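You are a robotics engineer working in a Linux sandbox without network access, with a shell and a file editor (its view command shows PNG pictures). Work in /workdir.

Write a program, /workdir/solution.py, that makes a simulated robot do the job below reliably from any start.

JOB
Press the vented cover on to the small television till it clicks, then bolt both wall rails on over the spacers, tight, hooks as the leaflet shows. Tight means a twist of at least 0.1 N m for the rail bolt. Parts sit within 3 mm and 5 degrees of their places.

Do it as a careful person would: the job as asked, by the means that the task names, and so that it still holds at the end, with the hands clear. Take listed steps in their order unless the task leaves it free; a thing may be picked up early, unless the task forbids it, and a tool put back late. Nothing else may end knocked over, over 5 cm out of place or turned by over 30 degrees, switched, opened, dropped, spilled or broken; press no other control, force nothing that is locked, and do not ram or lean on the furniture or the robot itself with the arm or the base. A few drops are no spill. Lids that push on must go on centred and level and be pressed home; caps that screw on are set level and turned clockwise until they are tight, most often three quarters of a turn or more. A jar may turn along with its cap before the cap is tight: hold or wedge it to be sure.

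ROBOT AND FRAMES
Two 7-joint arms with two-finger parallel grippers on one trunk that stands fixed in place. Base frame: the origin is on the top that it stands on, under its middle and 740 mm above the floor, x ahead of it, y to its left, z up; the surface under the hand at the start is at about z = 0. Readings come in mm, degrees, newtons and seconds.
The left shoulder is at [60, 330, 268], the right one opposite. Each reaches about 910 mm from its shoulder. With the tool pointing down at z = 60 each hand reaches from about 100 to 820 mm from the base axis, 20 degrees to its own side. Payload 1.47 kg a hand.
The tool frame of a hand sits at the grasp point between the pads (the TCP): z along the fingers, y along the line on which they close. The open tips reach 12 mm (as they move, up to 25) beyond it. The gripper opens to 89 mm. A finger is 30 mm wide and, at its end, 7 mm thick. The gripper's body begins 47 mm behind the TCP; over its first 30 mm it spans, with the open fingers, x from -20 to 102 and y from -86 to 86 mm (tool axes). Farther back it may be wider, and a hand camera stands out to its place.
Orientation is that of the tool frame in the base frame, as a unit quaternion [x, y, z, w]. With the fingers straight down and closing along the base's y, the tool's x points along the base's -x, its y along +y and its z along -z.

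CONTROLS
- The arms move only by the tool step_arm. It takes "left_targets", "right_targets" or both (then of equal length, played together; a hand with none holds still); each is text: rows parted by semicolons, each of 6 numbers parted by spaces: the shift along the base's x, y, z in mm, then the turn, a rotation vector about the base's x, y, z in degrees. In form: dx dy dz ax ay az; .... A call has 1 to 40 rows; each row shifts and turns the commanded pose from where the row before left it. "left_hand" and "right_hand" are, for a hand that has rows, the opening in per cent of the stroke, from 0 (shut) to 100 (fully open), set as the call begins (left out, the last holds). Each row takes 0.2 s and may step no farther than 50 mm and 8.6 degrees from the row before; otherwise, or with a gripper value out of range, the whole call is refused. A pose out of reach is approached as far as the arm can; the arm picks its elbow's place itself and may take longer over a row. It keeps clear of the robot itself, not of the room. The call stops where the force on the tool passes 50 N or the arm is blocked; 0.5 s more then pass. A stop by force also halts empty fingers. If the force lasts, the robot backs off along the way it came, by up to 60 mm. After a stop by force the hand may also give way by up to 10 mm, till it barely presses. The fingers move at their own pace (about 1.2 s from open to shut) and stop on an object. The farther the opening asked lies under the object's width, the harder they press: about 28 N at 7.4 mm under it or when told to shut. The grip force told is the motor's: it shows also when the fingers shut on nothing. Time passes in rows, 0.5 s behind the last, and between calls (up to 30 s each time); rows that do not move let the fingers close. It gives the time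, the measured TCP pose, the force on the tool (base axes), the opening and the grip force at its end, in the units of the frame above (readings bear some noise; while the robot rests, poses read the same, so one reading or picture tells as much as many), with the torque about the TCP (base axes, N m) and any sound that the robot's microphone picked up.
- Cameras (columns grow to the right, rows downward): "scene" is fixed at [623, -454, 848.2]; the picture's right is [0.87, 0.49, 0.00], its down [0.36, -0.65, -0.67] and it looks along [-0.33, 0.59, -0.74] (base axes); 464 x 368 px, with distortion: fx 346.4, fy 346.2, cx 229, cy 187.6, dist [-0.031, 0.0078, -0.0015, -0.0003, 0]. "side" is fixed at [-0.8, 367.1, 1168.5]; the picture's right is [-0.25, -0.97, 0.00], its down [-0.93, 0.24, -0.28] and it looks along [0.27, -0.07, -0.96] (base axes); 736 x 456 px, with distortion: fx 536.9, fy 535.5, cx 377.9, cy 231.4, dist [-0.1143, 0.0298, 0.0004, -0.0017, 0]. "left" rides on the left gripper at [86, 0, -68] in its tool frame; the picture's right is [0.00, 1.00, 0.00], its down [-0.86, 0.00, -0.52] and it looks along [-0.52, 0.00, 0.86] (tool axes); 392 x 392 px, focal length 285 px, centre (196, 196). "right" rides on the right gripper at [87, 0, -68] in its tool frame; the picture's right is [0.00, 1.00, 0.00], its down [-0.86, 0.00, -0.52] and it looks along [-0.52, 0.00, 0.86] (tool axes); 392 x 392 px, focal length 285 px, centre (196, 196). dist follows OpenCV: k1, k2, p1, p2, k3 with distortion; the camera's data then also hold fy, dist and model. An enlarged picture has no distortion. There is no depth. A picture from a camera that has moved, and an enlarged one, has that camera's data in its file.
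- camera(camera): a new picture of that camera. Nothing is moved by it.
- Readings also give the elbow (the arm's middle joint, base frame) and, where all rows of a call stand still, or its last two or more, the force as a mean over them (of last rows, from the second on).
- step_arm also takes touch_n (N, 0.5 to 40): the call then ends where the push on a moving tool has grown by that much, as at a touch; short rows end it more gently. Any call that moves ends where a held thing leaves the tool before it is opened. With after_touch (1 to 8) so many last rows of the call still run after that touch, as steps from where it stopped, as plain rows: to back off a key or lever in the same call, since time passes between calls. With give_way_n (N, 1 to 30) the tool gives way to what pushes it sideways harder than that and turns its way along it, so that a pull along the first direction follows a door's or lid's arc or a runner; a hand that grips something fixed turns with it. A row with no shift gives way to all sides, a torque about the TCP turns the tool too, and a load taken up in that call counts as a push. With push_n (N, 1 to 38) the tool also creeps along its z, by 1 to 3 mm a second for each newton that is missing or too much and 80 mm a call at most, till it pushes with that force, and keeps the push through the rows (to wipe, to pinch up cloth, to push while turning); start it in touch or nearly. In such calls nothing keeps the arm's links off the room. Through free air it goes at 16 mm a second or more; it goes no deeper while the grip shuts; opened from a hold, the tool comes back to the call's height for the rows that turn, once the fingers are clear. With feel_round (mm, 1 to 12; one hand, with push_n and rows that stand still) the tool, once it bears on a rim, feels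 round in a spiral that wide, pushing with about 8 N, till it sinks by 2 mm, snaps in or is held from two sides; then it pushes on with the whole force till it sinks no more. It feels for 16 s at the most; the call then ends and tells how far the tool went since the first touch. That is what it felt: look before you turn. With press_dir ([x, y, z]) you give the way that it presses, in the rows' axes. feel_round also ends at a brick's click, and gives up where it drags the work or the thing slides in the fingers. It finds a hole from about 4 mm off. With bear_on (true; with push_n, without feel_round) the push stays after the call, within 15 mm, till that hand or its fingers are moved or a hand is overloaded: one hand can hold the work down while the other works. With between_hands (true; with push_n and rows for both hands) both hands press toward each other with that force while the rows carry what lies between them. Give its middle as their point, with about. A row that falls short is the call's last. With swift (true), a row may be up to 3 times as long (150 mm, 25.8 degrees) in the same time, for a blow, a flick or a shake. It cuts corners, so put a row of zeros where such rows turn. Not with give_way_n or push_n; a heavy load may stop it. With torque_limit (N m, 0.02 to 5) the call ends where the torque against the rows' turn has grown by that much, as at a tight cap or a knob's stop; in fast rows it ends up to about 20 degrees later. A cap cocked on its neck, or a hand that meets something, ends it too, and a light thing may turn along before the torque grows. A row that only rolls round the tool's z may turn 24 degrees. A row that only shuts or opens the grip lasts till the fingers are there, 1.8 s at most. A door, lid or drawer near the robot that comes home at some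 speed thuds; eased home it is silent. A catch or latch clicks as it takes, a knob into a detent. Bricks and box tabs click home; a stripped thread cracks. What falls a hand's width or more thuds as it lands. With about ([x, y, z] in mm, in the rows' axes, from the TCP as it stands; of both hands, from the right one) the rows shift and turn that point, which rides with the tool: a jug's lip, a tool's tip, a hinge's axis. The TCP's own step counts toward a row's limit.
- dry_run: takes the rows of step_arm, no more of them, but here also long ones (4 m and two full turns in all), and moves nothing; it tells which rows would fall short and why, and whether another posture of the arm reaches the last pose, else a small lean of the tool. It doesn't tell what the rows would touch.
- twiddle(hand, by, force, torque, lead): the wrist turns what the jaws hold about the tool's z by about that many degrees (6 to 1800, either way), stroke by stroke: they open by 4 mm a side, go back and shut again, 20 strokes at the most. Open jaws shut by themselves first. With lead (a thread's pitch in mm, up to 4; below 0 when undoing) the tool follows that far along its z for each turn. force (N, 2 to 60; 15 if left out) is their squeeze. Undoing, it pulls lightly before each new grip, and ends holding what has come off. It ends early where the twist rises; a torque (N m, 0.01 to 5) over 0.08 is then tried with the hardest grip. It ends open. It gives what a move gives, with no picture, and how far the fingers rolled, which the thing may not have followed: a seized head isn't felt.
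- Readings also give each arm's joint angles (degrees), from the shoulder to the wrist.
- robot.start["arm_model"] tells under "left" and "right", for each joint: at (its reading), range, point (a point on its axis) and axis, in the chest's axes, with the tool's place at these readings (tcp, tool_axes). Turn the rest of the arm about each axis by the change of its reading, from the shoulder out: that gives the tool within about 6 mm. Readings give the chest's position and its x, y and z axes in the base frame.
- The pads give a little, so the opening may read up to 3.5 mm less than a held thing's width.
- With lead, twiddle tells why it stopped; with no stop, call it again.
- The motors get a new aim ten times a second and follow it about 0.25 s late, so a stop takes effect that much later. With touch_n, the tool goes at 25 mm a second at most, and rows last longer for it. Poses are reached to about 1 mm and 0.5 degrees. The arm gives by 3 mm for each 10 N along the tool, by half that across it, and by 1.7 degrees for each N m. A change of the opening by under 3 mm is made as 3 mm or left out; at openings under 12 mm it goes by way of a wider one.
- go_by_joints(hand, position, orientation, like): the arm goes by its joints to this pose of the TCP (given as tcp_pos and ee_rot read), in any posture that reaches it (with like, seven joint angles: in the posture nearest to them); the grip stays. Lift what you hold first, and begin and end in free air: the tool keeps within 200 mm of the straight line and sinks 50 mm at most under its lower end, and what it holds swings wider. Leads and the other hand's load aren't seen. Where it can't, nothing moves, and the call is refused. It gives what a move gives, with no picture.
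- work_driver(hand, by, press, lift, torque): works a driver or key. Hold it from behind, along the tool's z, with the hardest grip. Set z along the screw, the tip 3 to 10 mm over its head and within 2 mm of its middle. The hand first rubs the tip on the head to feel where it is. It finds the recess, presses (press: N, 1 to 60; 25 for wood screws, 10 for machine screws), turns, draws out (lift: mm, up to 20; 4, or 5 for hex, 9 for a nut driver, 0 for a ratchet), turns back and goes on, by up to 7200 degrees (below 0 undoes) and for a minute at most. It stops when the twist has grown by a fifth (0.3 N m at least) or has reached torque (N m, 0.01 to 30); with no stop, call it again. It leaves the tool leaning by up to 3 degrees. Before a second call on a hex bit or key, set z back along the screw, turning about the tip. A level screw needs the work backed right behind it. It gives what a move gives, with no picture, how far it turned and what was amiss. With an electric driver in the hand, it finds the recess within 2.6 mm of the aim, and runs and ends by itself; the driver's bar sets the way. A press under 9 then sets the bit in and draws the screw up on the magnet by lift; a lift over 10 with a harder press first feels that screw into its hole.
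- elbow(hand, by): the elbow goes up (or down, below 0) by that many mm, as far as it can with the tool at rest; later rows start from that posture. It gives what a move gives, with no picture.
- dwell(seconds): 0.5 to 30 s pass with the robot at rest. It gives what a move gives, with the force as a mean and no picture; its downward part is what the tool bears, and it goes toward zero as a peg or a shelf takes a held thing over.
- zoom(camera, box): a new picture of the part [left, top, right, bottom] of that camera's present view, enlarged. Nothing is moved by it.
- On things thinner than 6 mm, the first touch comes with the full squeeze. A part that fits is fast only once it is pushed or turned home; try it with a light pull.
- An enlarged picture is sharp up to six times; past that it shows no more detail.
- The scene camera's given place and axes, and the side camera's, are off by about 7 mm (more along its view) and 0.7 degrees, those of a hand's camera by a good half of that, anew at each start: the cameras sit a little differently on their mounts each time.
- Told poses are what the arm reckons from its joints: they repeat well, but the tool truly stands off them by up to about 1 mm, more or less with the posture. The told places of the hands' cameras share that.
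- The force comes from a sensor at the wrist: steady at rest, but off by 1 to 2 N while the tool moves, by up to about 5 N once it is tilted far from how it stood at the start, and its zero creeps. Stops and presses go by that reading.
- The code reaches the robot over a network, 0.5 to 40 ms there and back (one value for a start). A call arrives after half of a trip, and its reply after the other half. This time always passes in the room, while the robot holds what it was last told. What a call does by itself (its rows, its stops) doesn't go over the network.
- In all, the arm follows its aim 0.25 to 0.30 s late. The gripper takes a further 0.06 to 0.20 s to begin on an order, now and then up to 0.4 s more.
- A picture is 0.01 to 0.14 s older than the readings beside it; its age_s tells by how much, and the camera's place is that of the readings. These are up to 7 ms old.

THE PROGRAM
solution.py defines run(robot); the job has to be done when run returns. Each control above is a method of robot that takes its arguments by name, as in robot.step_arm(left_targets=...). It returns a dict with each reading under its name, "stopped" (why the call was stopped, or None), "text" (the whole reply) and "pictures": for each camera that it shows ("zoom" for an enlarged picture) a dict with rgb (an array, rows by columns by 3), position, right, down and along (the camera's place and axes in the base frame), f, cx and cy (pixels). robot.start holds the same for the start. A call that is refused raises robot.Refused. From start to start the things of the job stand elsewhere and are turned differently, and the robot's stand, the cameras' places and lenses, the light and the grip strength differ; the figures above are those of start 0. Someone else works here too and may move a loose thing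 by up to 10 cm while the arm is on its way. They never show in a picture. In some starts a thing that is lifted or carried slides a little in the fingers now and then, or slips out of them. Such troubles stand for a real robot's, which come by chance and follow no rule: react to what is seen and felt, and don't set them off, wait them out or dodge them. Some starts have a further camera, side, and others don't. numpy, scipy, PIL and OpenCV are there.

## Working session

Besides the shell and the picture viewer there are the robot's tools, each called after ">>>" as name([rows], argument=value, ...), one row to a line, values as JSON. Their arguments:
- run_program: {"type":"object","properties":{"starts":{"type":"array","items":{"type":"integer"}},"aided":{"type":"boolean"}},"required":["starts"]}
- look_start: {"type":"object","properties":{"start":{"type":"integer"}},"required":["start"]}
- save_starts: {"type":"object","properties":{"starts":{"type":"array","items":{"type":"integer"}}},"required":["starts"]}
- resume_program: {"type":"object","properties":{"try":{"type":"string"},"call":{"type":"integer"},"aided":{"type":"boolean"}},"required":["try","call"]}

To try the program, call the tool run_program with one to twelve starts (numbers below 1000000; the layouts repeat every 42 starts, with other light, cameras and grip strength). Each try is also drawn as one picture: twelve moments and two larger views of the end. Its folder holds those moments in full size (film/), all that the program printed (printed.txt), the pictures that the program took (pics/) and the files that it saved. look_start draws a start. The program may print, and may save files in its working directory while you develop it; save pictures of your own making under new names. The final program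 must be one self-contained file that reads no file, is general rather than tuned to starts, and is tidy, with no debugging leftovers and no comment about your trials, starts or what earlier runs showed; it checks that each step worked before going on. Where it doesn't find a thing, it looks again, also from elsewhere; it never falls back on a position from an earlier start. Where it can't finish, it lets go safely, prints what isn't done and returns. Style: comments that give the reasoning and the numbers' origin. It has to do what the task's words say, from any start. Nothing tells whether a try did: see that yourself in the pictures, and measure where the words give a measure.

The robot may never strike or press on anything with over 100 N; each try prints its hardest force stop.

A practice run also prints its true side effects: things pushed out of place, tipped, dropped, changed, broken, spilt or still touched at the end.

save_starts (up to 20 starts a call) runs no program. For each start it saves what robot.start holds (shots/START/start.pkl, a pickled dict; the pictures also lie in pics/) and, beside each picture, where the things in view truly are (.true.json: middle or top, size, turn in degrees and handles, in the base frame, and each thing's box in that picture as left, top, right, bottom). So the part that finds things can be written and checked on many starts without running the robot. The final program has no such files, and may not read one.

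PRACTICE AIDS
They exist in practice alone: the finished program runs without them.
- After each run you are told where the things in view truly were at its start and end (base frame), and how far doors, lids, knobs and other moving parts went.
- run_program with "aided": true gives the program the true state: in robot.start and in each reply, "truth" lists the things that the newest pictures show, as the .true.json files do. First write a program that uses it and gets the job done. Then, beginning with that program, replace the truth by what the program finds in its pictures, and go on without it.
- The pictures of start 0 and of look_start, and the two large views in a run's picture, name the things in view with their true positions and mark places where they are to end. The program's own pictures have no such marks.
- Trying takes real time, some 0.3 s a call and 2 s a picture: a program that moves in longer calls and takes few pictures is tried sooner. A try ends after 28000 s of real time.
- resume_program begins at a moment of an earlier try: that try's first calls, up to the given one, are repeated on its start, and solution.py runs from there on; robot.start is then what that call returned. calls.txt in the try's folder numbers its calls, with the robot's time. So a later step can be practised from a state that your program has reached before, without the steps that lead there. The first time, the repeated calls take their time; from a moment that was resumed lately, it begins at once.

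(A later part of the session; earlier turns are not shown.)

```bash
cd /workdir && cat src/p5_scout.py src/dev.py
```

```text
# -------------------------------------------------------------------------------- looking round

NEEDED = {"cover": 1, "spacer": 4, "rail": 2, "bolt": 4, "driver": 1}
# What shows from above at a boss as the work goes on is always a light ring or spot:
# (height, inner radius, outer radius). Of a spacer under a rail only a patch shows in the slot.
MARKS = {"boss": (BOSS_TOP, 2.6, 8.25), "spacer": (69.0, 3.2, 8.0), "rail": (69.0, 0, 5.5),
         "bolt": (80.0, 0, 5.5), "tight": (75.0, 0, 5.5)}


class Scout:
    """Finds the set and the parts, and keeps the picture of the room up to date."""

    def __init__(self, robot):
        self.link, self.room = Link(robot), Room()
        self.arms = [Arm(self.link, side, self.room) for side in ("right", "left")]
        self.arms[0].other, self.arms[1].other = self.arms[::-1]
        self.stages = ["boss"] * 4      # how far the work is at each boss
        self.lost_at = None             # where a part was last missed

    def go(self, arm, q):
        arm.other.park()
        arm.travel(q)

    def view(self, arms, target, distance, turns=range(0, 360, 30), pitches=(20, 0)):
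        """Point a camera at a place; `turns` count from the line from the arm's base to it."""
        options = []
        for arm in arms:
            turn, pitch = grid(turns, pitches)
            q, costs = arm.postures(*viewpoints(target, distance, bearing(target - arm.base) + turn, pitch))
            costs += abs(pitch - pitches[0]) / 20 + abs(q - arm.q).max(1) / 200 + 2 * arm.parked
            options += [(cost, arm, posture) for cost, posture in zip(costs, q) if np.isfinite(cost)]
        for _, arm, q in sorted(options, key=lambda option: option[0])[:3]:
            with suppress(Trouble):
                self.go(arm, q)
                return arm
        raise Trouble("no camera can be brought there")

    def find_tv(self):
        """Find the set by its circuit board and bosses, from high over the bench."""
        arm = self.arms[0]
        for y in (0, -150, 120, -60):
            with suppress(Trouble):
                self.view([arm], np.array([350.0, y, 0]), 640, (150, 180, 210), (31, 20))
            board = find_board(arm.picture([0, 0, PICTURE, PICTURE]))
            if board is not None:
                frame = level(*board[:2], BOSS_TOP)
                scores, places = ring_scores(arm.look(frame.p, 230), frame, 110, *MARKS["boss"][1:])
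                # The set lies as in the leaflet's view from above, its foot toward the robot.
                square, score = find_square([scores] * 4, places, range(-30, 31))
                if score > 0.4:
                    self.room.tv = square * level(0, 0, -BOSS_TOP)
                    arm.other.parked = False
                    return
        raise Trouble("the television was not found")

    def calibrate(self, arm):
        """Look at the bosses from all round: the camera's true mounting makes the views agree."""
        top, shots = self.room.tv([0, 0, BOSS_TOP]), []
        for turn, pitch, distance, aside in [
                (330, 25, 250, 60), (280, 0, 190, 0), (240, 20, 280, -80), (180, -12, 200, 0),
                (180, 10, 260, 80), (130, 25, 200, 0), (90, -5, 260, -70), (30, 15, 200, 0)]:
            target = top + spin(UP, bearing(top - arm.base) + turn) @ [0, aside, 0]
            with suppress(Trouble):
                self.view([arm], target, distance, [turn], (pitch, pitch / 2, 0))
                shots.append(arm.look(top, 190))
        for rough in (True, False):
            sightings = []
            for shot in shots:
                square = self.room.tv * level(0, 0, BOSS_TOP)
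                if rough:
                    scores, places = ring_scores(shot, square, 85, *MARKS["boss"][1:])
                    square, _ = find_square([scores] * 4, places, range(-3, 4))
                for i, boss in enumerate(BOSSES):
                    reach = 3.5 if rough else 1.5
                    pose, agreement = fit(shot, BOSS, square * Pose(boss), [reach, reach, 0, 0, 0, 0], 1.0)
                    if agreement > 0.6:
                        sightings.append((shot, i, shot.project(pose.p)))
            if len(sightings) < 14:
                raise Trouble(f"the {arm.side} camera does not see the bosses")
            arm.camera_error, self.room.tv, spread = calibrate(sightings, self.room.tv)
        note("cal", arm.side, len(sightings), round(spread, 2), "err", arm.camera_error.round(3).tolist(), "tv", np.r_[self.room.tv.p, self.room.tv.yaw].round(2).tolist())
        if spread > 1.0:    # the arm's own errors leave up to 0.4 mm
            raise Trouble(f"the {arm.side} camera's views do not agree")

    def mark(self, boss, stage=None):
        """Where the mark at a boss ought to be."""
        return self.room.tv(BOSSES[boss] + MARKS[stage or self.stages[boss]][0] * UP)

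    def find_mark(self, arm, boss, stage=None, reach=4.0):
        """Where it is, as this arm's camera sees it from here; None if it is not within reach."""
        stage = stage or self.stages[boss]
        place = self.mark(boss, stage)
        shot = arm.look(place, 26 + 2 * reach)
        if stage == "rail":
            found = (find_slot(shot, Pose(place, self.room.tv.R)) or (None, None))[1]
        else:
            found = find_ring(shot, place, *MARKS[stage][1:], reach)
        note("mark", boss, stage, None if found is None else (found - place)[:2].round(1))
        return found

    def find_tv_again(self):
        """Measure the set anew after it has been shifted; what is fitted to it has gone along."""
        old = self.room.tv
        for distance, half in ((300, 90), (480, 180)):
            arm = self.view([a for a in self.arms if not a.held], old([0, 0, 70]), distance, pitches=(31, 20))
            shot = arm.panorama()
            maps = [ring_scores(shot, old * level(0, 0, height), half, inner, outer)
                    for height, inner, outer in map(MARKS.get, self.stages)]
            square, score = find_square([scores for scores, _ in maps], maps[0][1], np.arange(-20, 20, 0.5))
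            self.room.tv = level(*square.p[:2], 0, square.yaw)
            seen = [(boss, place) for boss in range(4) if (place := self.find_mark(arm, boss)) is not None]
            note("again", round(score, 2), len(seen), (self.room.tv.p - old.p).round(1), round(self.room.tv.yaw - old.yaw, 1))
            if len(seen) >= 3:
                self.room.tv = match(BOSSES[[boss for boss, _ in seen]], np.array([place for _, place in seen]))
                for thing in self.room.things:
                    if thing.fitted:
                        thing.pose = self.room.tv * old.inverse() * thing.pose
                return
            self.room.tv = old
        raise Trouble("the television was not found again")

    def loose(self, kind):
        held = [arm.held for arm in self.arms]
        return [t for t in self.room.things if t.kind == kind and not t.fitted and t not in held]

    def scan(self, shot):
        """Bring the list of things up to date with a picture of the bench."""
        view, things = BenchView(shot, self.room), self.room.things
        fixed = [arm.held for arm in self.arms] + [t for t in things if t.fitted]
        things[:] = [t for t in things if t in fixed or not view.is_gone(t)]
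        for new in view.things():
            near = 12 if new.kind in ("spacer", "bolt") else 25
            same = [t for t in things if t not in fixed and t.kind != "tool block"
                    and (t.kind == "driver") == (new.kind == "driver")
                    and norm((t.middle() - new.middle())[:2]) < (near if t.kind == new.kind else 12)]
            if new.kind == "other":
                known = [p for t in things for p in t.prisms()]
                if not known or prism_gaps(new.pose.p, known) > 8:
                    things.append(new)
            elif same:
                same[0].kind, same[0].pose, same[0].shape = new.kind, new.pose, new.shape
            else:
                if new.kind in ("driver", "cover", "bolt block"):      # there is but one
                    gone = (new.kind, "tool block") if new.kind == "driver" else (new.kind,)
                    things[:] = [t for t in things if t.kind not in gone or t in fixed]
                things.append(new)
                if new.kind == "driver":
                    things.append(Thing("tool block", new.pose * level(0, 0, -6)))
        return view

    def survey(self, enough, near=None):
        """Look over the bench, each time at what is least seen, until `enough()`."""
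        tv = self.room.tv
        cells = tv(np.column_stack(grid(range(-360, 360, 24), range(-600, 601, 24), [0.0])))
        standing = self.room.furniture() + self.arms[0].column() + self.arms[1].column()
        cells = cells[self.room.on_bench(cells) & (prism_gaps(cells + UP, standing) > 0)]
        weights = np.ones(len(cells)) if near is None else 0.03 + np.exp(-norm((cells - near)[:, :2]) / 90)
        lookouts = []
        for arm in self.arms:
            x, y, turn, height, pitch = grid(range(160, 560, 120), range(-420, 421, 140),
                                             (90, 180, 270), (400, 540), (31, 12))
            targets = np.c_[x, tv.p[1] + y, 0 * x]
            p, R = viewpoints(targets, height, bearing(targets - arm.base) + turn, pitch)
            q, costs = arm.postures(p, R, [0])
            for i in np.flatnonzero(costs < 3):
                u, v, depth = arm.camera(Pose(p[i], R[i])).inverse()(cells).T
                u, v = abs(u / depth), v / depth    # the view spans 0.69; the fingers hide its lower corners
                lookouts.append((arm, q[i], costs[i], (u < 0.6) & (abs(v) < 0.6) & ((v < 0.15) | (u < 0.3))))
        for _ in range(14):
            if enough():
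                return True
            gains = [weights[seen].sum() / (1 + 0.1 * cost + 0.5 * arm.parked + abs(q - arm.q).max() / 1000)
                     for arm, q, cost, seen in lookouts]
            arm, q, _, seen = lookouts.pop(int(np.argmax(gains)))
            with suppress(Trouble):
                self.go(arm, q)
                view = self.scan(arm.panorama())
                bare = view.shot.sample(view.shot.project(cells[None]), view.strange)[0] < 0.5
                weights[seen] *= np.where(bare[seen], 0.15, 0.5)
                note("survey", arm.side, arm.pose.p.round(), {k: len(self.loose(k)) for k in (*NEEDED, "bolt block", "other")})
        return enough()




# ===== development only: record every call for offline replay
import pickle, time, traceback
class Rec:
    def __init__(s, robot):
        s._r = robot; s.start = robot.start; s.Refused = robot.Refused; s.log = []
    def __getattr__(s, name):
        def call(**kw):
            try:
                r = getattr(s._r, name)(**kw)
            except s._r.Refused as e:
                s.log.append((name, kw, str(e))); raise
            keep = dict(r); keep['pictures'] = {k: dict(p, rgb=cv2.imencode('.png', p['rgb'])[1]) for k, p in r.get('pictures', {}).items()}
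            s.log.append((name, kw, keep))
            return r
        return call
_run = run
def run(robot):
    global REC
    REC = rec = Rec(robot); t0 = time.process_time()
    try:
        _run(rec)
    except Exception:
        print(traceback.format_exc()[-1500:])
    finally:
        pickle.dump((robot.start, rec.log), open('rec.pkl', 'wb'))
        print('calls', len(rec.log), 'cpu', round(time.process_time() - t0))
LOG = []
def note(*a):
    if 'REC' not in globals(): return LOG.append(a)
    open('notes.txt', 'a').write(' '.join(str(x) for x in (len(REC.log), *a)).replace('\n', ' ') + '\n')
    if str(a[0]).startswith('TROUBLE'): print(len(REC.log), *a)
NAMES = {'spacer': 'rail spacer', 'bolt': 'rail bolt', 'rail': 'short wall rail', 'cover': 'vented cover', 'driver': 'electric cross screwdriver'}
def peek(arm):
    """aided runs only: log the true pose of the held thing against the believed one"""
    if 'truth' not in REC.start: return
    if arm is None or arm.held is None:
        T = REC._r.camera(camera='scene')['truth']; T = T['things'] if isinstance(T, dict) else T
        note('truth', [(t['name'][-8:], t['centre'], t.get('yaw'), t.get('tilt')) for t in T]); return
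    T = REC._r.camera(camera=arm.side)['truth']; T = T['things'] if isinstance(T, dict) else T
    k = arm.held.kind; pose = arm.pose * arm.grip
    mid = pose([0, 0, {'spacer': 7, 'bolt': 13, 'rail': 13, 'cover': 19.5, 'driver': 153}[k]])
    c = [t for t in T if t['name'] == NAMES[k]]
    if not c: note('peek', k, 'unseen'); return
    t = min(c, key=lambda t: norm(t['centre'] - mid))
    note('peek', k, 'off(tool)', ((t['centre'] - mid) @ arm.pose.R).round(1), 'tilt', t.get('tilt'), round(pose.tilt, 1), 'yaw', round(wrap(t['yaw'] - pose.yaw, 90)) if k in ('rail', 'cover', 'driver') else '')
```

```bash
cd /workdir && cat src/p6_handle.py
```

```text
# -------------------------------------------------------------------------------- taking things

# How far back along the fingers the hand first looks at a part, and where it measures it again.
HOVER = {"cover": 150.0, "spacer": 90.0, "rail": 140.0, "bolt": 80.0, "driver": 110.0}
NEAR = {"cover": 40.0, "spacer": 30.0, "rail": 40.0, "bolt": 30.0, "driver": 80.0}
# How far over its place a part arrives: clear of all that can be on the set by then.
OVER_SEAT = {"cover": 55.0, "spacer": 50.0, "rail": 45.0, "bolt": 55.0, "driver": 30.0}


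@dataclass
class Grasp:
    arm: Arm
    thing: Thing
    tool: Pose          # in the thing's frame
    width: float
    opening: float
    q: np.ndarray = None


def grips(thing):
    """The ways to take a thing: (tool pose in its frame, width held, opening, cost).

    The fingers close level, but may lean about that line where the hand has no room upright.
    """
    pitches = [0] if thing.kind == "driver" else [0, 10, -10, 20, -20, 30, -30, 40, -40]
    # Turns of the hand, places along x, width, opening, and the height of the fingers' lowest
    # corner: as low as lets them stay clear of the cover or the rail once the part is in its place.
    ways = {
        "cover": [((0, 180), (0,), 36, 54, 25.0), ((90, 270), (5,), 70, 84, 25.0)],
        "spacer": [(range(0, 360, 15), (0,), 16, 28, 6.0)],
        "rail": [((0, 180), (0, -25, 25, -50), 34, 42, 2.0)],
        "bolt": [(range(0, 360, 15), (0,), 11, 24, 18.5)],
        # The red end of the direction bar, at +y, would hide the bit from the camera.
        "driver": [((0, 90, 180), (0,), 42, 64, 157.0)],
    }[thing.kind]
    for rank, (yaws, places, width, opening, low) in enumerate(ways):
        for yaw, x, pitch in zip(*grid(yaws, places, pitches)):
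            R = down(yaw, pitch)
            # A leaning pad is a V that points down, so hold a small part close to its corner.
            inset = max(4, 15 - abs(pitch) / 2) if width < 20 else 15
            on_pad = [-np.sign(pitch) * (15 - inset), 0, finger_reach(width)]
            height = low + inset * abs(np.sin(np.radians(pitch)))
            cost = rank + abs(x) / 25 + abs(pitch) / 8 + (pitch < 0) * abs(pitch) / 25
            yield Pose([x, 0, height] - R @ on_pad, R), width, opening, cost


def lying_grips(thing):
    """The ways to take a toppled spacer or bolt such that a quarter turn of the hand stands it up.

    The hand lies nearly flat either when it takes the part or when it sets it down. The places
    given for a corner of the pads keep them 1.3 mm over the bench both times.
    """
    width, ways = {"spacer": (16, [(180, 70, 15, (6.7, 0, 29.5)), (0, -20, -15, (6.7, 0, 11.6))]),
                   "bolt": (11, [(180, 60, 15, (4.8, 0, 27.5)), (0, -20, -15, (4.2, 0, 22.0))])}[thing.kind]
    for rank, (yaw, pitch, corner, place) in enumerate(ways):
        R = down(yaw, pitch)
        yield Pose(place - R @ [corner, 0, finger_reach(width)], R), width, width + 14, rank


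def held_as(kind, grip):
    """A part's pose in the tool frame; a round part's x is turned into the fingers' middle plane."""
    if kind not in ("spacer", "bolt"):
        return grip
    return grip * level(0, 0, 0, bearing(grip.R[1, :2] @ [[0, -1], [1, 0]]))


def seat_options(kind, seat):
    """The poses that will do for a part. Fingers that hold a bolt have to lie along the rail."""
    turns = {"spacer": range(0, 360, 30), "bolt": (0, 180), "driver": range(0, 360, 30)}.get(kind, (0,))
    return [seat * level(0, 0, 0, yaw) for yaw in turns]


def stack(poses):
    return np.array([pose.p for pose in poses]), np.array([pose.R for pose in poses])


def held_outline(kind, eye):
    """The edges of a part between the fingers that show from `eye`, in the part's frame."""
    toward = bearing(eye)
    near, far = (toward - 60, toward + 60), (toward + 120, toward + 240)
    if kind == "spacer":
        return np.r_[circle(8, 14 * UP, 0, 14, near), circle(8, 14 * UP, 0, 18, far),
                     circle(3.2, 14 * UP, 0, 20), circle(8, 0, 0, 18, near)]
    if kind == "bolt":
        return np.r_[circle(5.5, 22 * UP, 0, 12, near), circle(4.4, 26 * UP, 0, 24),
                     circle(2.9, 0.5 * UP, 0, 20, (toward - 80, toward + 80))]
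    if kind == "cover":
        holes = np.concatenate([circle(8.5, boss + 23 * UP, 0, 24) for boss in BOSSES])
        return np.r_[pierced(holes, eye, 2), oblong(0, 80, 85, 23, 0, 5)]
    if kind == "rail":
        return np.r_[pierced(rail_slots(0, 2), eye, 2), oblong(90, 10, 15, 26, 1)]
    # The lower edge of the driver's blue body; the bit itself mirrors whatever is round it.
    return moved(line([21, -13, 114.5], [21, 13, 114.5], 1, 16), level(0, 0, 0, 90 * round(toward / 90)))


class Handler(Scout):
    """Takes parts from the bench, carries them and puts them down."""

    def plan_grasp(self, thing, seats):
        """The best way for either arm to take a thing such that it can also bring it to all `seats`."""
        options = list(lying_grips(thing) if thing.toppled else grips(thing))
        p, R = stack([thing.pose * option[0] for option in options])
        openings = np.array([option[2] for option in options])
        best = (np.inf, None)
        for arm in self.arms:
            if norm(thing.pose.p - arm.base) > 850:
                continue
            costs = np.array([option[3] for option in options]) + 0.7 * arm.parked
            for tried, axes in thing.failed:    # within some 25 degrees of a grasp that failed
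                costs += 3 * (tried is arm) * ((R * axes).sum((1, 2)) > 2.8)
            hovers = np.zeros((len(options), 7))
            for opening in np.unique(openings):
                some = openings == opening
                hovers[some], cost = self.plan_approach(arm, thing, p[some], R[some], opening)
                costs[some] += cost
            onward = {}
            for i in np.argsort(costs):
                if costs[i] >= best[0]:
                    break
                tool, width, opening, _ = options[i]
                grip = held_as(thing.kind, tool.inverse())
                key = tuple(np.r_[grip.p, grip.R[0]].round(1))
                if key not in onward:
                    onward[key] = max((self.plan_seat(arm, thing, grip, width, seat)[2] for seat in seats), default=0)
                if costs[i] + onward[key] < best[0]:
                    best = (costs[i] + onward[key], Grasp(arm, thing, tool, width, opening, hovers[i]))
        return best[1]

    def plan_approach(self, arm, thing, p, R, opening):
        """For each tool pose at a thing: the posture to start from, and the cost of the way in."""
        around = dict(opening=opening, ignore=[thing], snug=True)
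        q, costs = arm.postures(p, R, **around)
        for back in np.array([0.3, 0.6, 1.0]) * HOVER[thing.kind]:
            live = np.flatnonzero(np.isfinite(costs))
            if len(live):
                q[live], reached = arm.chain.solve(p[live] - back * R[live, :, 2], R[live], q[live])
                costs[live[~reached | (arm.gaps(q[live], with_other=False, **around) < 6)]] = np.inf
        return q, costs + arm.chain.strain(q) / 2

    def plan_seat(self, arm, thing, grip, width, seat, clearance=0.0):
        """The best of a part's allowed poses in a seat: (that pose, the posture over it, cost)."""
        options = seat_options(thing.kind, seat)
        extra = np.zeros(len(options))
        if thing.kind == "driver":      # at full stretch the bit may lean a little toward the arm
            axis = np.cross(UP, arm.base - seat.p * [1, 1, 0])
            leans = [0, 1.5, 3]
            extra = np.repeat(leans, len(options))
            options = [Pose(o.p, spin(axis / norm(axis), lean) @ o.R) for lean in leans for o in options]
        p, R = stack([option * grip.inverse() for option in options])
        q, costs = arm.postures(p + clearance * UP, R, opening=width, ignore=[thing], snug=True)
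        q, reached = arm.chain.solve(p + OVER_SEAT[thing.kind] * UP, R, q)
        costs = np.where(reached, costs + extra + arm.chain.strain(q) / 2 + abs(q - arm.q)[:, 6] / 400, np.inf)
        return options[costs.argmin()], q[costs.argmin()], costs.min()

    def measure(self, arm, thing):
        """Measure a thing on the bench from close by; False if it is not where it was."""
        if thing.kind == "driver":
            found = list(BenchView(arm.look(thing.pose([0, 0, 220]), 90), self.room).drivers())
            pose, agreement = (found[0].pose, 1) if found else (None, 0)
        else:
            small = thing.kind in ("spacer", "bolt")
            view = BenchView(arm.look(thing.middle(), 60 if small else 260), self.room)
            pose, agreement = view.refine(thing, 4 if small else 6)
        note("measure", thing.kind, round(agreement, 2), None if pose is None else (pose.p - thing.pose.p).round(1))
        if agreement < 0.5 or norm(pose.p - thing.pose.p) > 6:
            return False
        thing.pose = pose
        return True

    def take(self, grasp):
        """Go to a thing, make sure of its place on the way down, grip it and lift it."""
        arm, thing, planned = grasp.arm, grasp.thing, grasp.thing.pose
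        thing.failed.append((arm, planned.R @ grasp.tool.R))
        self.go(arm, grasp.q)
        hover, self.lost_at = arm.aim, planned.p
        if thing.kind != "driver":
            self.scan(arm.picture([0, 0, PICTURE, PICTURE]))
        moved_by = norm(thing.pose([[0, 0, 0], [0, 0, 25]]) - planned([[0, 0, 0], [0, 0, 25]])).max()
        if thing not in self.room.things or moved_by > 8 or not self.measure(arm, thing):
            if thing in self.room.things and thing.pose is planned:
                self.room.things.remove(thing)
            raise Trouble(f"the {thing.kind} is not where it was")
        tool, near = thing.pose * grasp.tool, level(0, 0, -NEAR[thing.kind])
        if np.isinf(self.plan_approach(arm, thing, *stack([tool]), grasp.opening)[1][0]) or not arm.can_move(tool):
            raise Trouble(f"the hand has no room at the {thing.kind}")
        try:
            arm.move(tool * near, opening=grasp.opening)
            if not self.measure(arm, thing):
                raise Trouble(f"the {thing.kind} has been moved")
            tool = thing.pose * grasp.tool
            arm.settle(tool * near)
            self.close_on(arm, thing, Pose(tool.p + arm.aim.p - (tool * near).p, tool.R), grasp.width, grasp.opening)
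        except Trouble:
            arm.move(arm.aim * level(0, 0, -NEAR[thing.kind]))
            arm.move(hover)
            if thing.kind != "driver":
                self.scan(arm.picture([0, 0, PICTURE, PICTURE]))
            raise
        thing.failed.pop()
        arm.home = thing.pose
        note("grip", thing.kind, arm.side, arm.opening, (tool.p - arm.pose.p).round(1), round(180 - tool.tilt))
        arm.grip = held_as(thing.kind, Pose(arm.pose.p, tool.R).inverse() * thing.pose)
        arm.grip.p[1] = 0       # the fingers have centred it
        if thing.kind not in ("cover", "rail") and not thing.toppled:
            self.measure_grip(arm, lifted=False)
        arm.move(arm.aim * level(0, 0, -HOVER[thing.kind]))
        self.measure_grip(arm)

    def close_on(self, arm, thing, tool, width, opening):
        """Feel the way to a tool pose and grip the thing that should be there."""
        if arm.move(tool, touch_n=7)["stopped"] and norm(arm.pose.p - tool.p) > 3:
            raise Trouble(f"the fingers met something on the way to the {thing.kind}")
        arm.set_opening(0)
        if not -4 < arm.opening - width < 2:      # the pads give by up to 3.5 mm
            arm.set_opening(opening)
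            raise Trouble(f"the {thing.kind} is not between the fingers")
        arm.held, arm.width, thing.fitted = thing, arm.opening, False

    def fetch(self, kind, seats):
        """Have a part of this kind in a hand that can bring it to all `seats`; gives that arm."""
        for arm in self.arms:
            if arm.held:
                return arm
        if not self.loose(kind) and not self.survey(lambda: bool(self.loose(kind)), self.lost_at):
            raise Trouble(f"no {kind} is to be found")
        for second_look in (False, True):
            for thing in sorted(self.loose(kind), key=lambda t: (t.toppled, len(t.failed))):
                if second_look:     # from afar a part may seem toppled or hemmed in when it is not
                    self.scan(self.view(self.arms, thing.middle(), 260, pitches=(10, 25)).panorama())
                if thing not in self.room.things or thing.toppled and not second_look:
                    continue
                grasp = self.plan_grasp(thing, [] if thing.toppled else seats)
                if grasp:
                    self.take(grasp)
                    if not thing.toppled:
                        return grasp.arm
                    self.set_down(grasp.arm)
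                    return self.fetch(kind, seats)
        raise Trouble(f"no hand can take a {kind}")

    def check_hold(self, arm):
        """Notice a part that has left the fingers: they have then shut."""
        if arm.held and arm.opening < arm.width - 3:
            thing, arm.held, self.lost_at = arm.held, None, arm.pose.p
            self.room.things.remove(thing)
            raise Trouble(f"the {thing.kind} slipped out of the fingers")

    def measure_grip(self, arm, lifted=True):
        """Look how a part sits in the fingers.

        Till it is lifted its height is known, and the picture tells how far along the pads it is.
        From then on it can slide down and tip. One picture cannot tell that from a slide along the
        pads, which its weight does not cause.
        """
        self.check_hold(arm)
        kind, load = arm.held.kind, arm.load
        height, width, grain = {"spacer": (5, 44, 0.5), "bolt": (11, 50, 0.5), "driver": (100, 60, 0.7)}.get(kind, (15, 400, 1.3))
        shot = arm.look(load(height * UP), width)
        if kind == "driver":
            shot = shot.showing(150 + 80 * np.log((shot.rgb[..., 2] + 8) / (shot.rgb[..., 0] + 8)).clip(0, 1))
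        # A frame in the middle of the pads with the part's z and the line on which they close.
        across, upward = np.array([0.0, 1, 0]), arm.grip.R[:, 2]
        pad = Pose([0, 0, 18], np.c_[np.cross(across, upward), across, upward])
        outline = moved(held_outline(kind, load.inverse()(shot.camera.p)), pad.inverse() * arm.grip)
        spans = [0, 0.5, 10, 0, 8, 0] if lifted else [2.5, 0.5, 0, 0, 0, 0]
        if kind == "driver":            # one edge tells one thing
            spans = [0, 0, 14, 0, 0, 0] if lifted else [3, 0, 0, 0, 0, 0]
        pose, agreement = fit(shot, outline, shot.tool * pad, spans, grain)
        change = (shot.tool * pad).inverse() * pose
        note("in hand", kind, int(lifted), change.p.round(1), round(turn_between(np.eye(3), change.R)[1], 1), round(agreement, 2))
        # Less than three grains is no slide, but the error of this measurement.
        slid = norm(change(outline[:, :3]) - outline[:, :3]).mean() > 3 * grain
        if agreement > 0.5 and (slid or not lifted):
            arm.grip = pad * change * pad.inverse() * arm.grip
        peek(arm)

    def bring(self, arm, seat):
        """Carry what an arm holds to over its seat; gives the pose that it is to have there."""
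        # The grasp was chosen to leave room at the seat; do not give it up for a millimetre.
        seat, q, cost = self.plan_seat(arm, arm.held, arm.grip, arm.width, seat, clearance=4)
        if np.isinf(cost):
            raise Trouble(f"the {arm.held.kind} cannot be brought to its place")
        self.go(arm, q)
        self.measure_grip(arm)
        return seat

    def hold_at(self, arm, seat, height, within=0.4):
        arm.settle((seat * arm.grip.inverse()).shifted(height * UP), within)
        self.check_hold(arm)

    def lower(self, arm, seat, stride, force):
        """Lower the held part till it touches; gives how far over its seat it still is."""
        arm.rise(seat.p[2] - arm.load.p[2] - 1.5, stride=stride, touch_n=force)
        self.check_hold(arm)
        return arm.load.p[2] - seat.p[2]

    def let_go(self, arm, pose, opening, height):
        """Leave the held thing at `pose` and draw the hand straight up; gives where the hand was."""
        tool = arm.pose
        arm.held.pose, arm.held = pose, None
        arm.set_opening(opening)
        arm.rise(height, stride=20)
        arm.aim = arm.pose
        return tool

    def set_down(self, arm):
        """Put the held thing where it was taken from, or a small part upright on a free spot near that."""
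        thing, places, opening = arm.held, [arm.home], arm.width + 12
        if thing.kind in ("spacer", "bolt"):
            spots = arm.home.p * [1, 1, 0] + np.column_stack(grid(*[range(-300, 301, 50)] * 2, [0]))
            spots = spots[self.room.on_bench(spots, 80) & (prism_gaps(spots, self.room.prisms([thing])) > 45)]
            spots = spots[np.argsort(norm(spots - arm.home.p))[:20]]
            places = [level(*spot, yaw) for spot in spots for yaw in range(0, 360, 30)] or places
        q, costs = self.plan_approach(arm, thing, *stack([place * arm.grip.inverse() for place in places]), opening)
        costs += norm(stack(places)[0] - arm.home.p) / 100
        if np.isinf(costs.min()):
            raise Trouble(f"the {thing.kind} cannot be set down")
        place = places[costs.argmin()]
        self.go(arm, q[costs.argmin()])
        self.measure_grip(arm)
        if thing.kind == "driver":
            place = self.sheathe(arm, place)
        else:
            self.hold_at(arm, place, 15, within=2)
            self.lower(arm, place, 1, 2.5)
        self.let_go(arm, place, opening, NEAR[thing.kind] + 20)

    def sheathe(self, arm, home):
        """Put the driver's bit into the hole in its block, which is 4.8 mm in radius and 64 deep."""
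        mouth = home([0, 0, 64])
        for reach in (5, 50):
            hole = find_ring(arm.look(mouth, 30 + 2 * reach), mouth, 4.8, 0, reach)
            note("hole", None if hole is None else (hole - mouth).round(1))
            if hole is not None:
                break
        else:
            raise Trouble("the hole in the driver's block was not found")
        home = home.shifted(hole - mouth)
        self.hold_at(arm, home, 70, within=0.6)
        if self.lower(arm, home, 4, 5) > 6:     # the tip or the bit's shoulder is on the rim
            arm.press(5, feel_round=4)
            self.lower(arm, home, 4, 8)
        note("home", arm.load.p[2] - home.p[2])
        if arm.load.p[2] - home.p[2] > 6:
            raise Trouble("the driver does not go into its block")
        return home
```

```bash
cd /workdir && cat src/p7_job.py; cat again.py rec.py log.py replay.py sub.py build.sh
```

```text
# -------------------------------------------------------------------------------------- the job

# Height of each part's underside in its place; a bolt first rests on its thread, 5 mm short of tight.
SEAT = {"cover": 36.5, "spacer": BOSS_TOP, "rail": 69.0, "bolt": 54.0}
ATTEMPTS = 8


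class Shifted(Trouble):
    """The set is not where it was measured."""


def hears(reply, *sounds):
    return any(line.startswith("heard") and sound in line for line in reply["text"].splitlines() for sound in sounds)


class Job(Handler):
    def seat(self, kind, *bosses):
        return self.room.tv * Pose(BOSSES[list(bosses)].mean(0) + SEAT[kind] * UP)

    def sight(self, arm, boss, reach=4.0):
        """The level shift from where the mark at a boss ought to be to where this camera sees it.

        The arm's errors differ with its posture, so each place is measured from right over it.
        """
        place = self.find_mark(arm, boss, reach=reach)
        if place is None:
            raise Shifted("the television is not where it was")
        return place - self.mark(boss)

    def fit_cover(self):
        seat = self.seat("cover", 0, 1, 2, 3)
        arm = self.fetch("cover", [seat])
        self.bring(arm, seat)
        self.hold_at(arm, seat, 14)
        height = self.lower(arm, seat, 2, 6)
        note("cover touch", round(height, 1))
        # Push fits take up to 24 N. If 30 do nothing, the cover rests on something: feel for its seat.
        snapped = any(hears(arm.press(force, **options), "snap", "click")
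                      for force, options in ((10, {}), (30, {}), (8, {"feel_round": 4}), (30, {})))
        note("cover", round(arm.load.p[2] - seat.p[2], 1), snapped, arm.read("ft_force"))
        self.check_hold(arm)
        if not snapped:
            arm.rise(10, stride=3)      # the arm's give under that push
            arm.aim = arm.pose
            if not arm.rise(10, stride=1, touch_n=8)["stopped"]:    # it came along with a light pull
                raise Shifted("the cover did not snap on")
        arm.held.fitted = True
        self.let_go(arm, seat, arm.width + 14, 60)

    def fit_spacer(self, boss):
        arm = self.fetch("spacer", [self.seat("spacer", boss)])
        seat = self.bring(arm, self.seat("spacer", boss))
        seat = seat.shifted(self.sight(arm, boss))
        self.hold_at(arm, seat, 12)
        height = self.lower(arm, seat, 1, 3)
        note("spacer touch", round(height, 1))
        if height > 2:      # on the rim of its well in the cover, which is 4.5 mm deep
            arm.press(6, feel_round=3)
            self.check_hold(arm)
            note("spacer felt", round(arm.load.p[2] - seat.p[2], 1))
            if arm.load.p[2] - seat.p[2] > 2.5:
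                raise Trouble("the spacer does not go into its well")
        thing, width, thing.fitted = arm.held, arm.width, True
        tool = self.let_go(arm, seat, 26, 40)
        top = self.find_mark(arm, boss, "spacer")
        if top is None or norm((top - seat.p)[:2]) > 2.2:   # one that stands 4.5 mm high shows 2.7 mm off
            self.close_on(arm, thing, tool, width, 26)
            raise Shifted("the spacer does not sit in its well")
        self.stages[boss] = "spacer"

    def fit_rail(self, *bosses):
        seat = self.seat("rail", *bosses)
        arm = self.fetch("rail", [seat])
        self.bring(arm, seat)
        # Held 45 mm aside, the rail leaves the spacer under the camera in view.
        aside = seat.R[:, 1] * 45 * np.sign(seat.inverse()(arm.base)[1])
        self.hold_at(arm, seat.shifted(aside), OVER_SEAT["rail"], within=2)
        aim = seat.shifted(self.sight(arm, min(bosses, key=lambda b: norm(self.mark(b) - arm.camera().p))))
        self.hold_at(arm, aim, OVER_SEAT["rail"], within=2)
        self.hold_at(arm, aim, 14)
        thing, width = arm.held, arm.width
        for _ in range(4):
            height = self.lower(arm, aim, 1, 3)
            note("rail touch", round(height, 1))
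            thing.fitted = True
            tool = self.let_go(arm, seat, 42, 90)
            error = self.rail_error(arm, bosses)
            # The bolts will pull the rail into line, but along it their slots leave 3 mm of play.
            note("rail error", error and (error.p[:2].round(1), round(error.yaw, 2)))
            if error and abs(error.p[0]) < 1.4 and abs(error.p[1]) + abs(error.R[1, 0]) * 50 < 1.1:
                for boss in bosses:
                    self.stages[boss] = "rail"
                return
            arm.move(tool.shifted(20 * UP))
            self.close_on(arm, thing, tool, width, 42)
            if error is None:
                raise Shifted("the rail's slots are not over the spacers")
            aim = level(*arm.load.p[:2], seat.p[2], arm.load.yaw) * error.inverse()
            arm.rise(4, stride=2)
            self.hold_at(arm, aim, 4, within=0.25)
        raise Trouble("the rail does not stay in its place")

    def rail_error(self, arm, bosses):
        """A rail's pose as counted from the bores of its two spacers, or None where they do not show."""
        offsets = []
        for boss in bosses:
            place = Pose(self.mark(boss, "rail"), self.room.tv.R)
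            found = find_slot(arm.look(place.p, 36), place)
            if not found:
                return None
            offsets.append(np.subtract(*found) @ place.R)
        ends = BOSSES[list(bosses)] * [1, 0, 0]
        return match(ends, ends + offsets)

    def fit_bolt(self, boss):
        arm = self.fetch("bolt", [self.seat("bolt", boss)])
        seat = self.bring(arm, self.seat("bolt", boss))
        place = Pose(self.mark(boss), self.room.tv.R)
        found = find_slot(arm.look(place.p, 36), place)
        if not found:
            raise Shifted("the slot for the bolt is not where it was")
        slot, bore = found
        seat = seat.shifted(bore - place.p)
        # The slot is only 1 mm wider than the bolt: go in at its middle and draw the rail into line.
        self.hold_at(arm, seat.shifted(0.7 * ((slot - bore) @ place.R[:, 1]) * place.R[:, 1]), 21)
        height = self.lower(arm, seat, 1, 2.5)
        note("bolt touch", round(height, 1), (bore - place.p)[:2].round(1))
        if 3 < height < 16:     # on the spacer; the rail's floor would stop it at 17
            self.hold_at(arm, seat, height + 0.5, within=0.3)
            height = self.lower(arm, seat, 1, 2.5)
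            note("bolt touch 2", round(height, 1))
        if height > 3:
            arm.press(4, feel_round=3)
            self.check_hold(arm)
            note("bolt felt", round(arm.load.p[2] - seat.p[2], 1))
            if arm.load.p[2] - seat.p[2] > 5:
                raise Trouble("the bolt does not go into its hole")
        # Opened by 3 mm, the fingers are still 1 mm clear of the rail's walls.
        arm.held.fitted = True
        self.let_go(arm, seat, 14, 40)
        head = self.find_mark(arm, boss, "bolt")
        if head is None:
            raise Trouble("the bolt is not in its hole")
        self.stages[boss] = "bolt"

    def tighten(self, boss):
        heads = [self.room.tv * Pose(place + MARKS["bolt"][0] * UP) for place in BOSSES]
        arm = self.fetch("driver", heads)
        head = self.bring(arm, heads[boss])
        head = head.shifted(self.sight(arm, boss, reach=12))
        self.hold_at(arm, head, 6, within=0.7)
        # The driver's clutch clicks when the bolt is tight. Its bit is then 2.7 mm in the head.
        reply = self.link("work_driver", hand=arm.side, by=3600, press=12, lift=4)
        arm.aim = arm.pose
        depth = MARKS["tight"][0] - arm.load.p[2]
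        note("drive", round(head.tilt, 1), round(depth, 1), (arm.load.p - head.p)[:2].round(1), arm.read("wrist_torque"), [l for l in reply["text"].split("\n") if l.startswith(("heard", "stopped"))])
        arm.move(arm.aim * level(0, 0, -7), stride=0.7)     # eased out: a jerk can drag the set along
        arm.rise(OVER_SEAT["driver"], stride=10)
        arm.aim = arm.pose
        self.check_hold(arm)
        if not hears(reply, "click") or depth < 0.5:
            raise Trouble("the bolt was not driven home")
        self.stages[boss] = "tight"

    def put_driver_back(self):
        for arm in self.arms:
            if arm.held:
                self.set_down(arm)

    def persist(self, step, *arguments):
        """Try a step till it works, with a fresh look or a fresh grip after each failure."""
        for attempt in range(ATTEMPTS):
            try:
                return step(*arguments)
            except Trouble as trouble:
                reason = trouble
                note("TROUBLE", step.__name__, arguments, trouble)
                peek(None)
            with suppress(Trouble):
                self.back_off()
            with suppress(Trouble):
                if isinstance(reason, Shifted):
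                    self.find_tv_again()
                for arm in self.arms:
                    if arm.held and attempt % 3 == 2:
                        self.set_down(arm)
        raise reason

    def back_off(self):
        """Draw the hands up from the work."""
        for arm in self.arms:
            lowest = arm.load.p[2] if arm.held else arm.pose.p[2] - 25
            if lowest < 110:
                arm.rise(8, stride=2)
                arm.rise(110 - lowest, stride=15)
                arm.aim = arm.pose
            self.check_hold(arm)

    def prepare(self):
        for arm in self.arms:       # clear of the driver and the leaflet, wherever they are
            arm.rise(max(1.0, 330 - arm.pose.p[2]))
        self.find_tv()
        for arm in self.arms:
            self.calibrate(arm)
        self.survey(lambda: all(len(self.loose(kind)) >= count for kind, count in NEEDED.items()))
        self.room.surveyed = True

    def run(self):
        steps = [("find the television and the parts", self.prepare), ("press the cover on", self.fit_cover)]
        steps += [(f"set spacer {i + 1}", self.fit_spacer, i) for i in range(4)]
        steps += [("lay the left rail", self.fit_rail, 2, 3), ("lay the right rail", self.fit_rail, 0, 1)]
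        steps += [(f"put in bolt {i + 1}", self.fit_bolt, i) for i in range(4)]
        steps += [(f"tighten bolt {i + 1}", self.tighten, i) for i in range(4)]
        steps += [("put the driver back", self.put_driver_back)]
        try:
            while steps:
                self.persist(*steps[0][1:])
                steps.pop(0)
            print("Done: the cover is on and both rails are bolted tight.")
        except Trouble as trouble:
            print(f"Stopped, as {trouble}. Not done:", ", ".join(name for name, *_ in steps))
        for arm in self.arms:
            if arm.held:
                with suppress(Trouble):
                    self.set_down(arm)
            with suppress(Trouble):
                arm.park()


def run(robot):
    Job(robot).run()
"""replays a recorded run through the Job offline: job=again(dir, upto_call[, module])"""
import importlib.util,sys,numpy as np,cv2
from rec import load
class End(BaseException): pass
class Refused(Exception): pass
class Fake:
    Refused=Refused
    def __init__(s,d,upto): s.start,s.log=load(d); s.n=0; s.upto=upto
    def __getattr__(s,name):
        def call(**kw):
            if s.n>=min(s.upto,len(s.log)): raise End()
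            n,k,r=s.log[s.n]; s.n+=1
            if n!=name: print('DIVERGED at',s.n,n,name); raise End()
            if isinstance(r,str): raise Refused(r)
            r=dict(r); r['pictures']={c:dict(p,rgb=cv2.imdecode(p['rgb'],1)) for c,p in r.get('pictures',{}).items()}
            return r
        return call
def module(path):
    spec=importlib.util.spec_from_file_location('sol',path); m=importlib.util.module_from_spec(spec); sys.modules['sol']=m; spec.loader.exec_module(m); return m
def again(d,upto,own=True,stop_on_trouble=False):
    m=module(d+'/solution.py' if own else 'solution.py'); m.peek=lambda a:None
    f=Fake(d,upto); job=m.Job(f)
    def note(*a):
        m.LOG.append((f.n,*a))
        if stop_on_trouble and f.n>=upto and str(a[0]).startswith('TROUBLE'): raise End()
    m.note=note
    try: job.run()
    except End: pass
    return m,job
import pickle,cv2,numpy as np,sys
def load(d):
    start,log=pickle.load(open(d+'/rec.pkl','rb'))
    return start,log
def pic(reply):
    p=dict(reply['pictures']['zoom']); p['rgb']=cv2.imdecode(p['rgb'],1); return p
if __name__=='__main__':
    # rec.py dir cols scale [from to step | list]
    from mont import mont
    st,log=load(sys.argv[1]); ims=[]
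    sel=eval(sys.argv[4]) if len(sys.argv)>4 else range(1,len(log)+1)
    for i,(n,kw,r) in enumerate(log,1):
        if n=='zoom' and i in sel:
            im=pic(r)['rgb'][...,::-1].copy(); cv2.putText(im,f"{i} {kw['camera'][0]}",(3,14),0,0.5,(0,255,255),1); ims.append(im)
    print(len(ims)); mont(ims,'v/a.png',int(sys.argv[2]),float(sys.argv[3]))
def shots(log,start=None,S=None,errs=None):
    """yields (call no, side, Shot, readings, raw picture)"""
    rd=dict(start or {})
    for i,(n,kw,r) in enumerate(log,1):
        if isinstance(r,str): continue
        rd.update(r)
        if n=='zoom':
            d=pic(r);side=kw['camera']
            u,_,vt=np.linalg.svd(np.array([d['right'],d['down'],d['along']]).T@S.CAMERA_AXES.T)
            tool=S.Pose(rd[side+'_tcp_pos'],u@vt)
            cam=tool*S.Pose(S.CAMERA_PLACE,S.CAMERA_AXES)
            if errs: cam=cam*S.nudge(errs[side])
            yield i,side,S.Shot(d['rgb'].astype(np.float32),d['f'],np.array([d['cx'],d['cy']])-.5,tool,cam),dict(rd),d
import sys,numpy as np
from rec import load
st,log=load(sys.argv[1]); a,b=int(sys.argv[2]),int(sys.argv[3])
for i,(n,kw,r) in enumerate(log,1):
    if not a<=i<=b: continue
    if isinstance(r,str): print(i,n,{k:np.round(v,1).tolist() if isinstance(v,list) else v for k,v in kw.items()},'REFUSED',r); continue
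    if n=='zoom':
        if len(sys.argv)>4: print(i,'zoom',kw['box'])
        continue
    if n=='dry_run': print(i,'dry',r['text'][:150]); continue
    side=kw.get('hand') or ('left' if 'left_targets' in kw else 'right')
    o={k:v for k,v in kw.items() if not k.endswith('targets') and k not in('hand','position','orientation','like','press_dir')}
    t=kw.get(side+'_targets'); tot=np.array([x.split() for x in t.split(';')],float).sum(0).round(1)[:3].tolist() if t else ''
    ex=[l for l in r['text'].split('\n') if not l.startswith(('left','right','chest','time','head pan'))]
    print(i,n[:4],side[0],tot,*[f'{k}={v if not isinstance(v,float) else round(v,1)}' for k,v in o.items()],'t',round(r['time']),'p',np.round(r[side+'_tcp_pos'],1).tolist(),'F',np.round(r[side+'_ft_force'],1).tolist(),'o',r[side+'_opening'],*[e[:110] for e in ex])
"""offline helpers: rebuild calibration, panoramas from a recorded run"""
import re,sys,glob
import solution as S
from solution import *
from rec import *
def calib(d):
    errs={};tv=None
    for l in open(d+'/notes.txt'):
        m=re.search(r'cal (\w+) .*? err (.*) tv (.*)',l)
        if m: errs[m[1]]=np.array(eval(m[2])); tv=level(*eval(m[3]))
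    return errs,tv
def stitch(q):
    t=[s.rgb.astype(np.float32) for s in q]
    t[1]*=t[0][:,-2:].sum()/t[1][:,:2].sum(); t[3]*=t[2][:,-2:].sum()/t[3][:,:2].sum()
    a,b=np.hstack(t[:2]),np.hstack(t[2:]); b*=a[-2:].sum()/b[:2].sum()
    return replace(q[0],rgb=np.vstack([a,b]))
def allshots(d):
    st,log=load(d); errs,tv=calib(d)
    errs={s:errs.get(s,np.zeros(6)) for s in('left','right')}
    return st,log,tv,list(shots(log,st,S,errs))
def panos(d):
    st,log,tv,SS=allshots(d)
    return tv,[(i,side,stitch([x[2] for x in SS[k:k+4]])) for k,(i,side,shot,rd,raw) in enumerate(SS) if log[i-1][1]['box']==[0,0,196,196]]
def sub(f,a,b):
    f='/workdir/src/'+f; s=open(f).read(); assert s.count(a)==1,(f,a,s.count(a)); open(f,'w').write(s.replace(a,b))
#!/bin/bash
# build.sh [extra files]: concatenates the parts into solution.py
cd /workdir/src; cat p0_head.py p1_geom.py p2_arm.py p3_vis.py p4_bench.py p5_scout.py p6_handle.py p7_job.py "$@" > ../solution.py; cd ..; python3 -c "import solution" && wc -l solution.py
```

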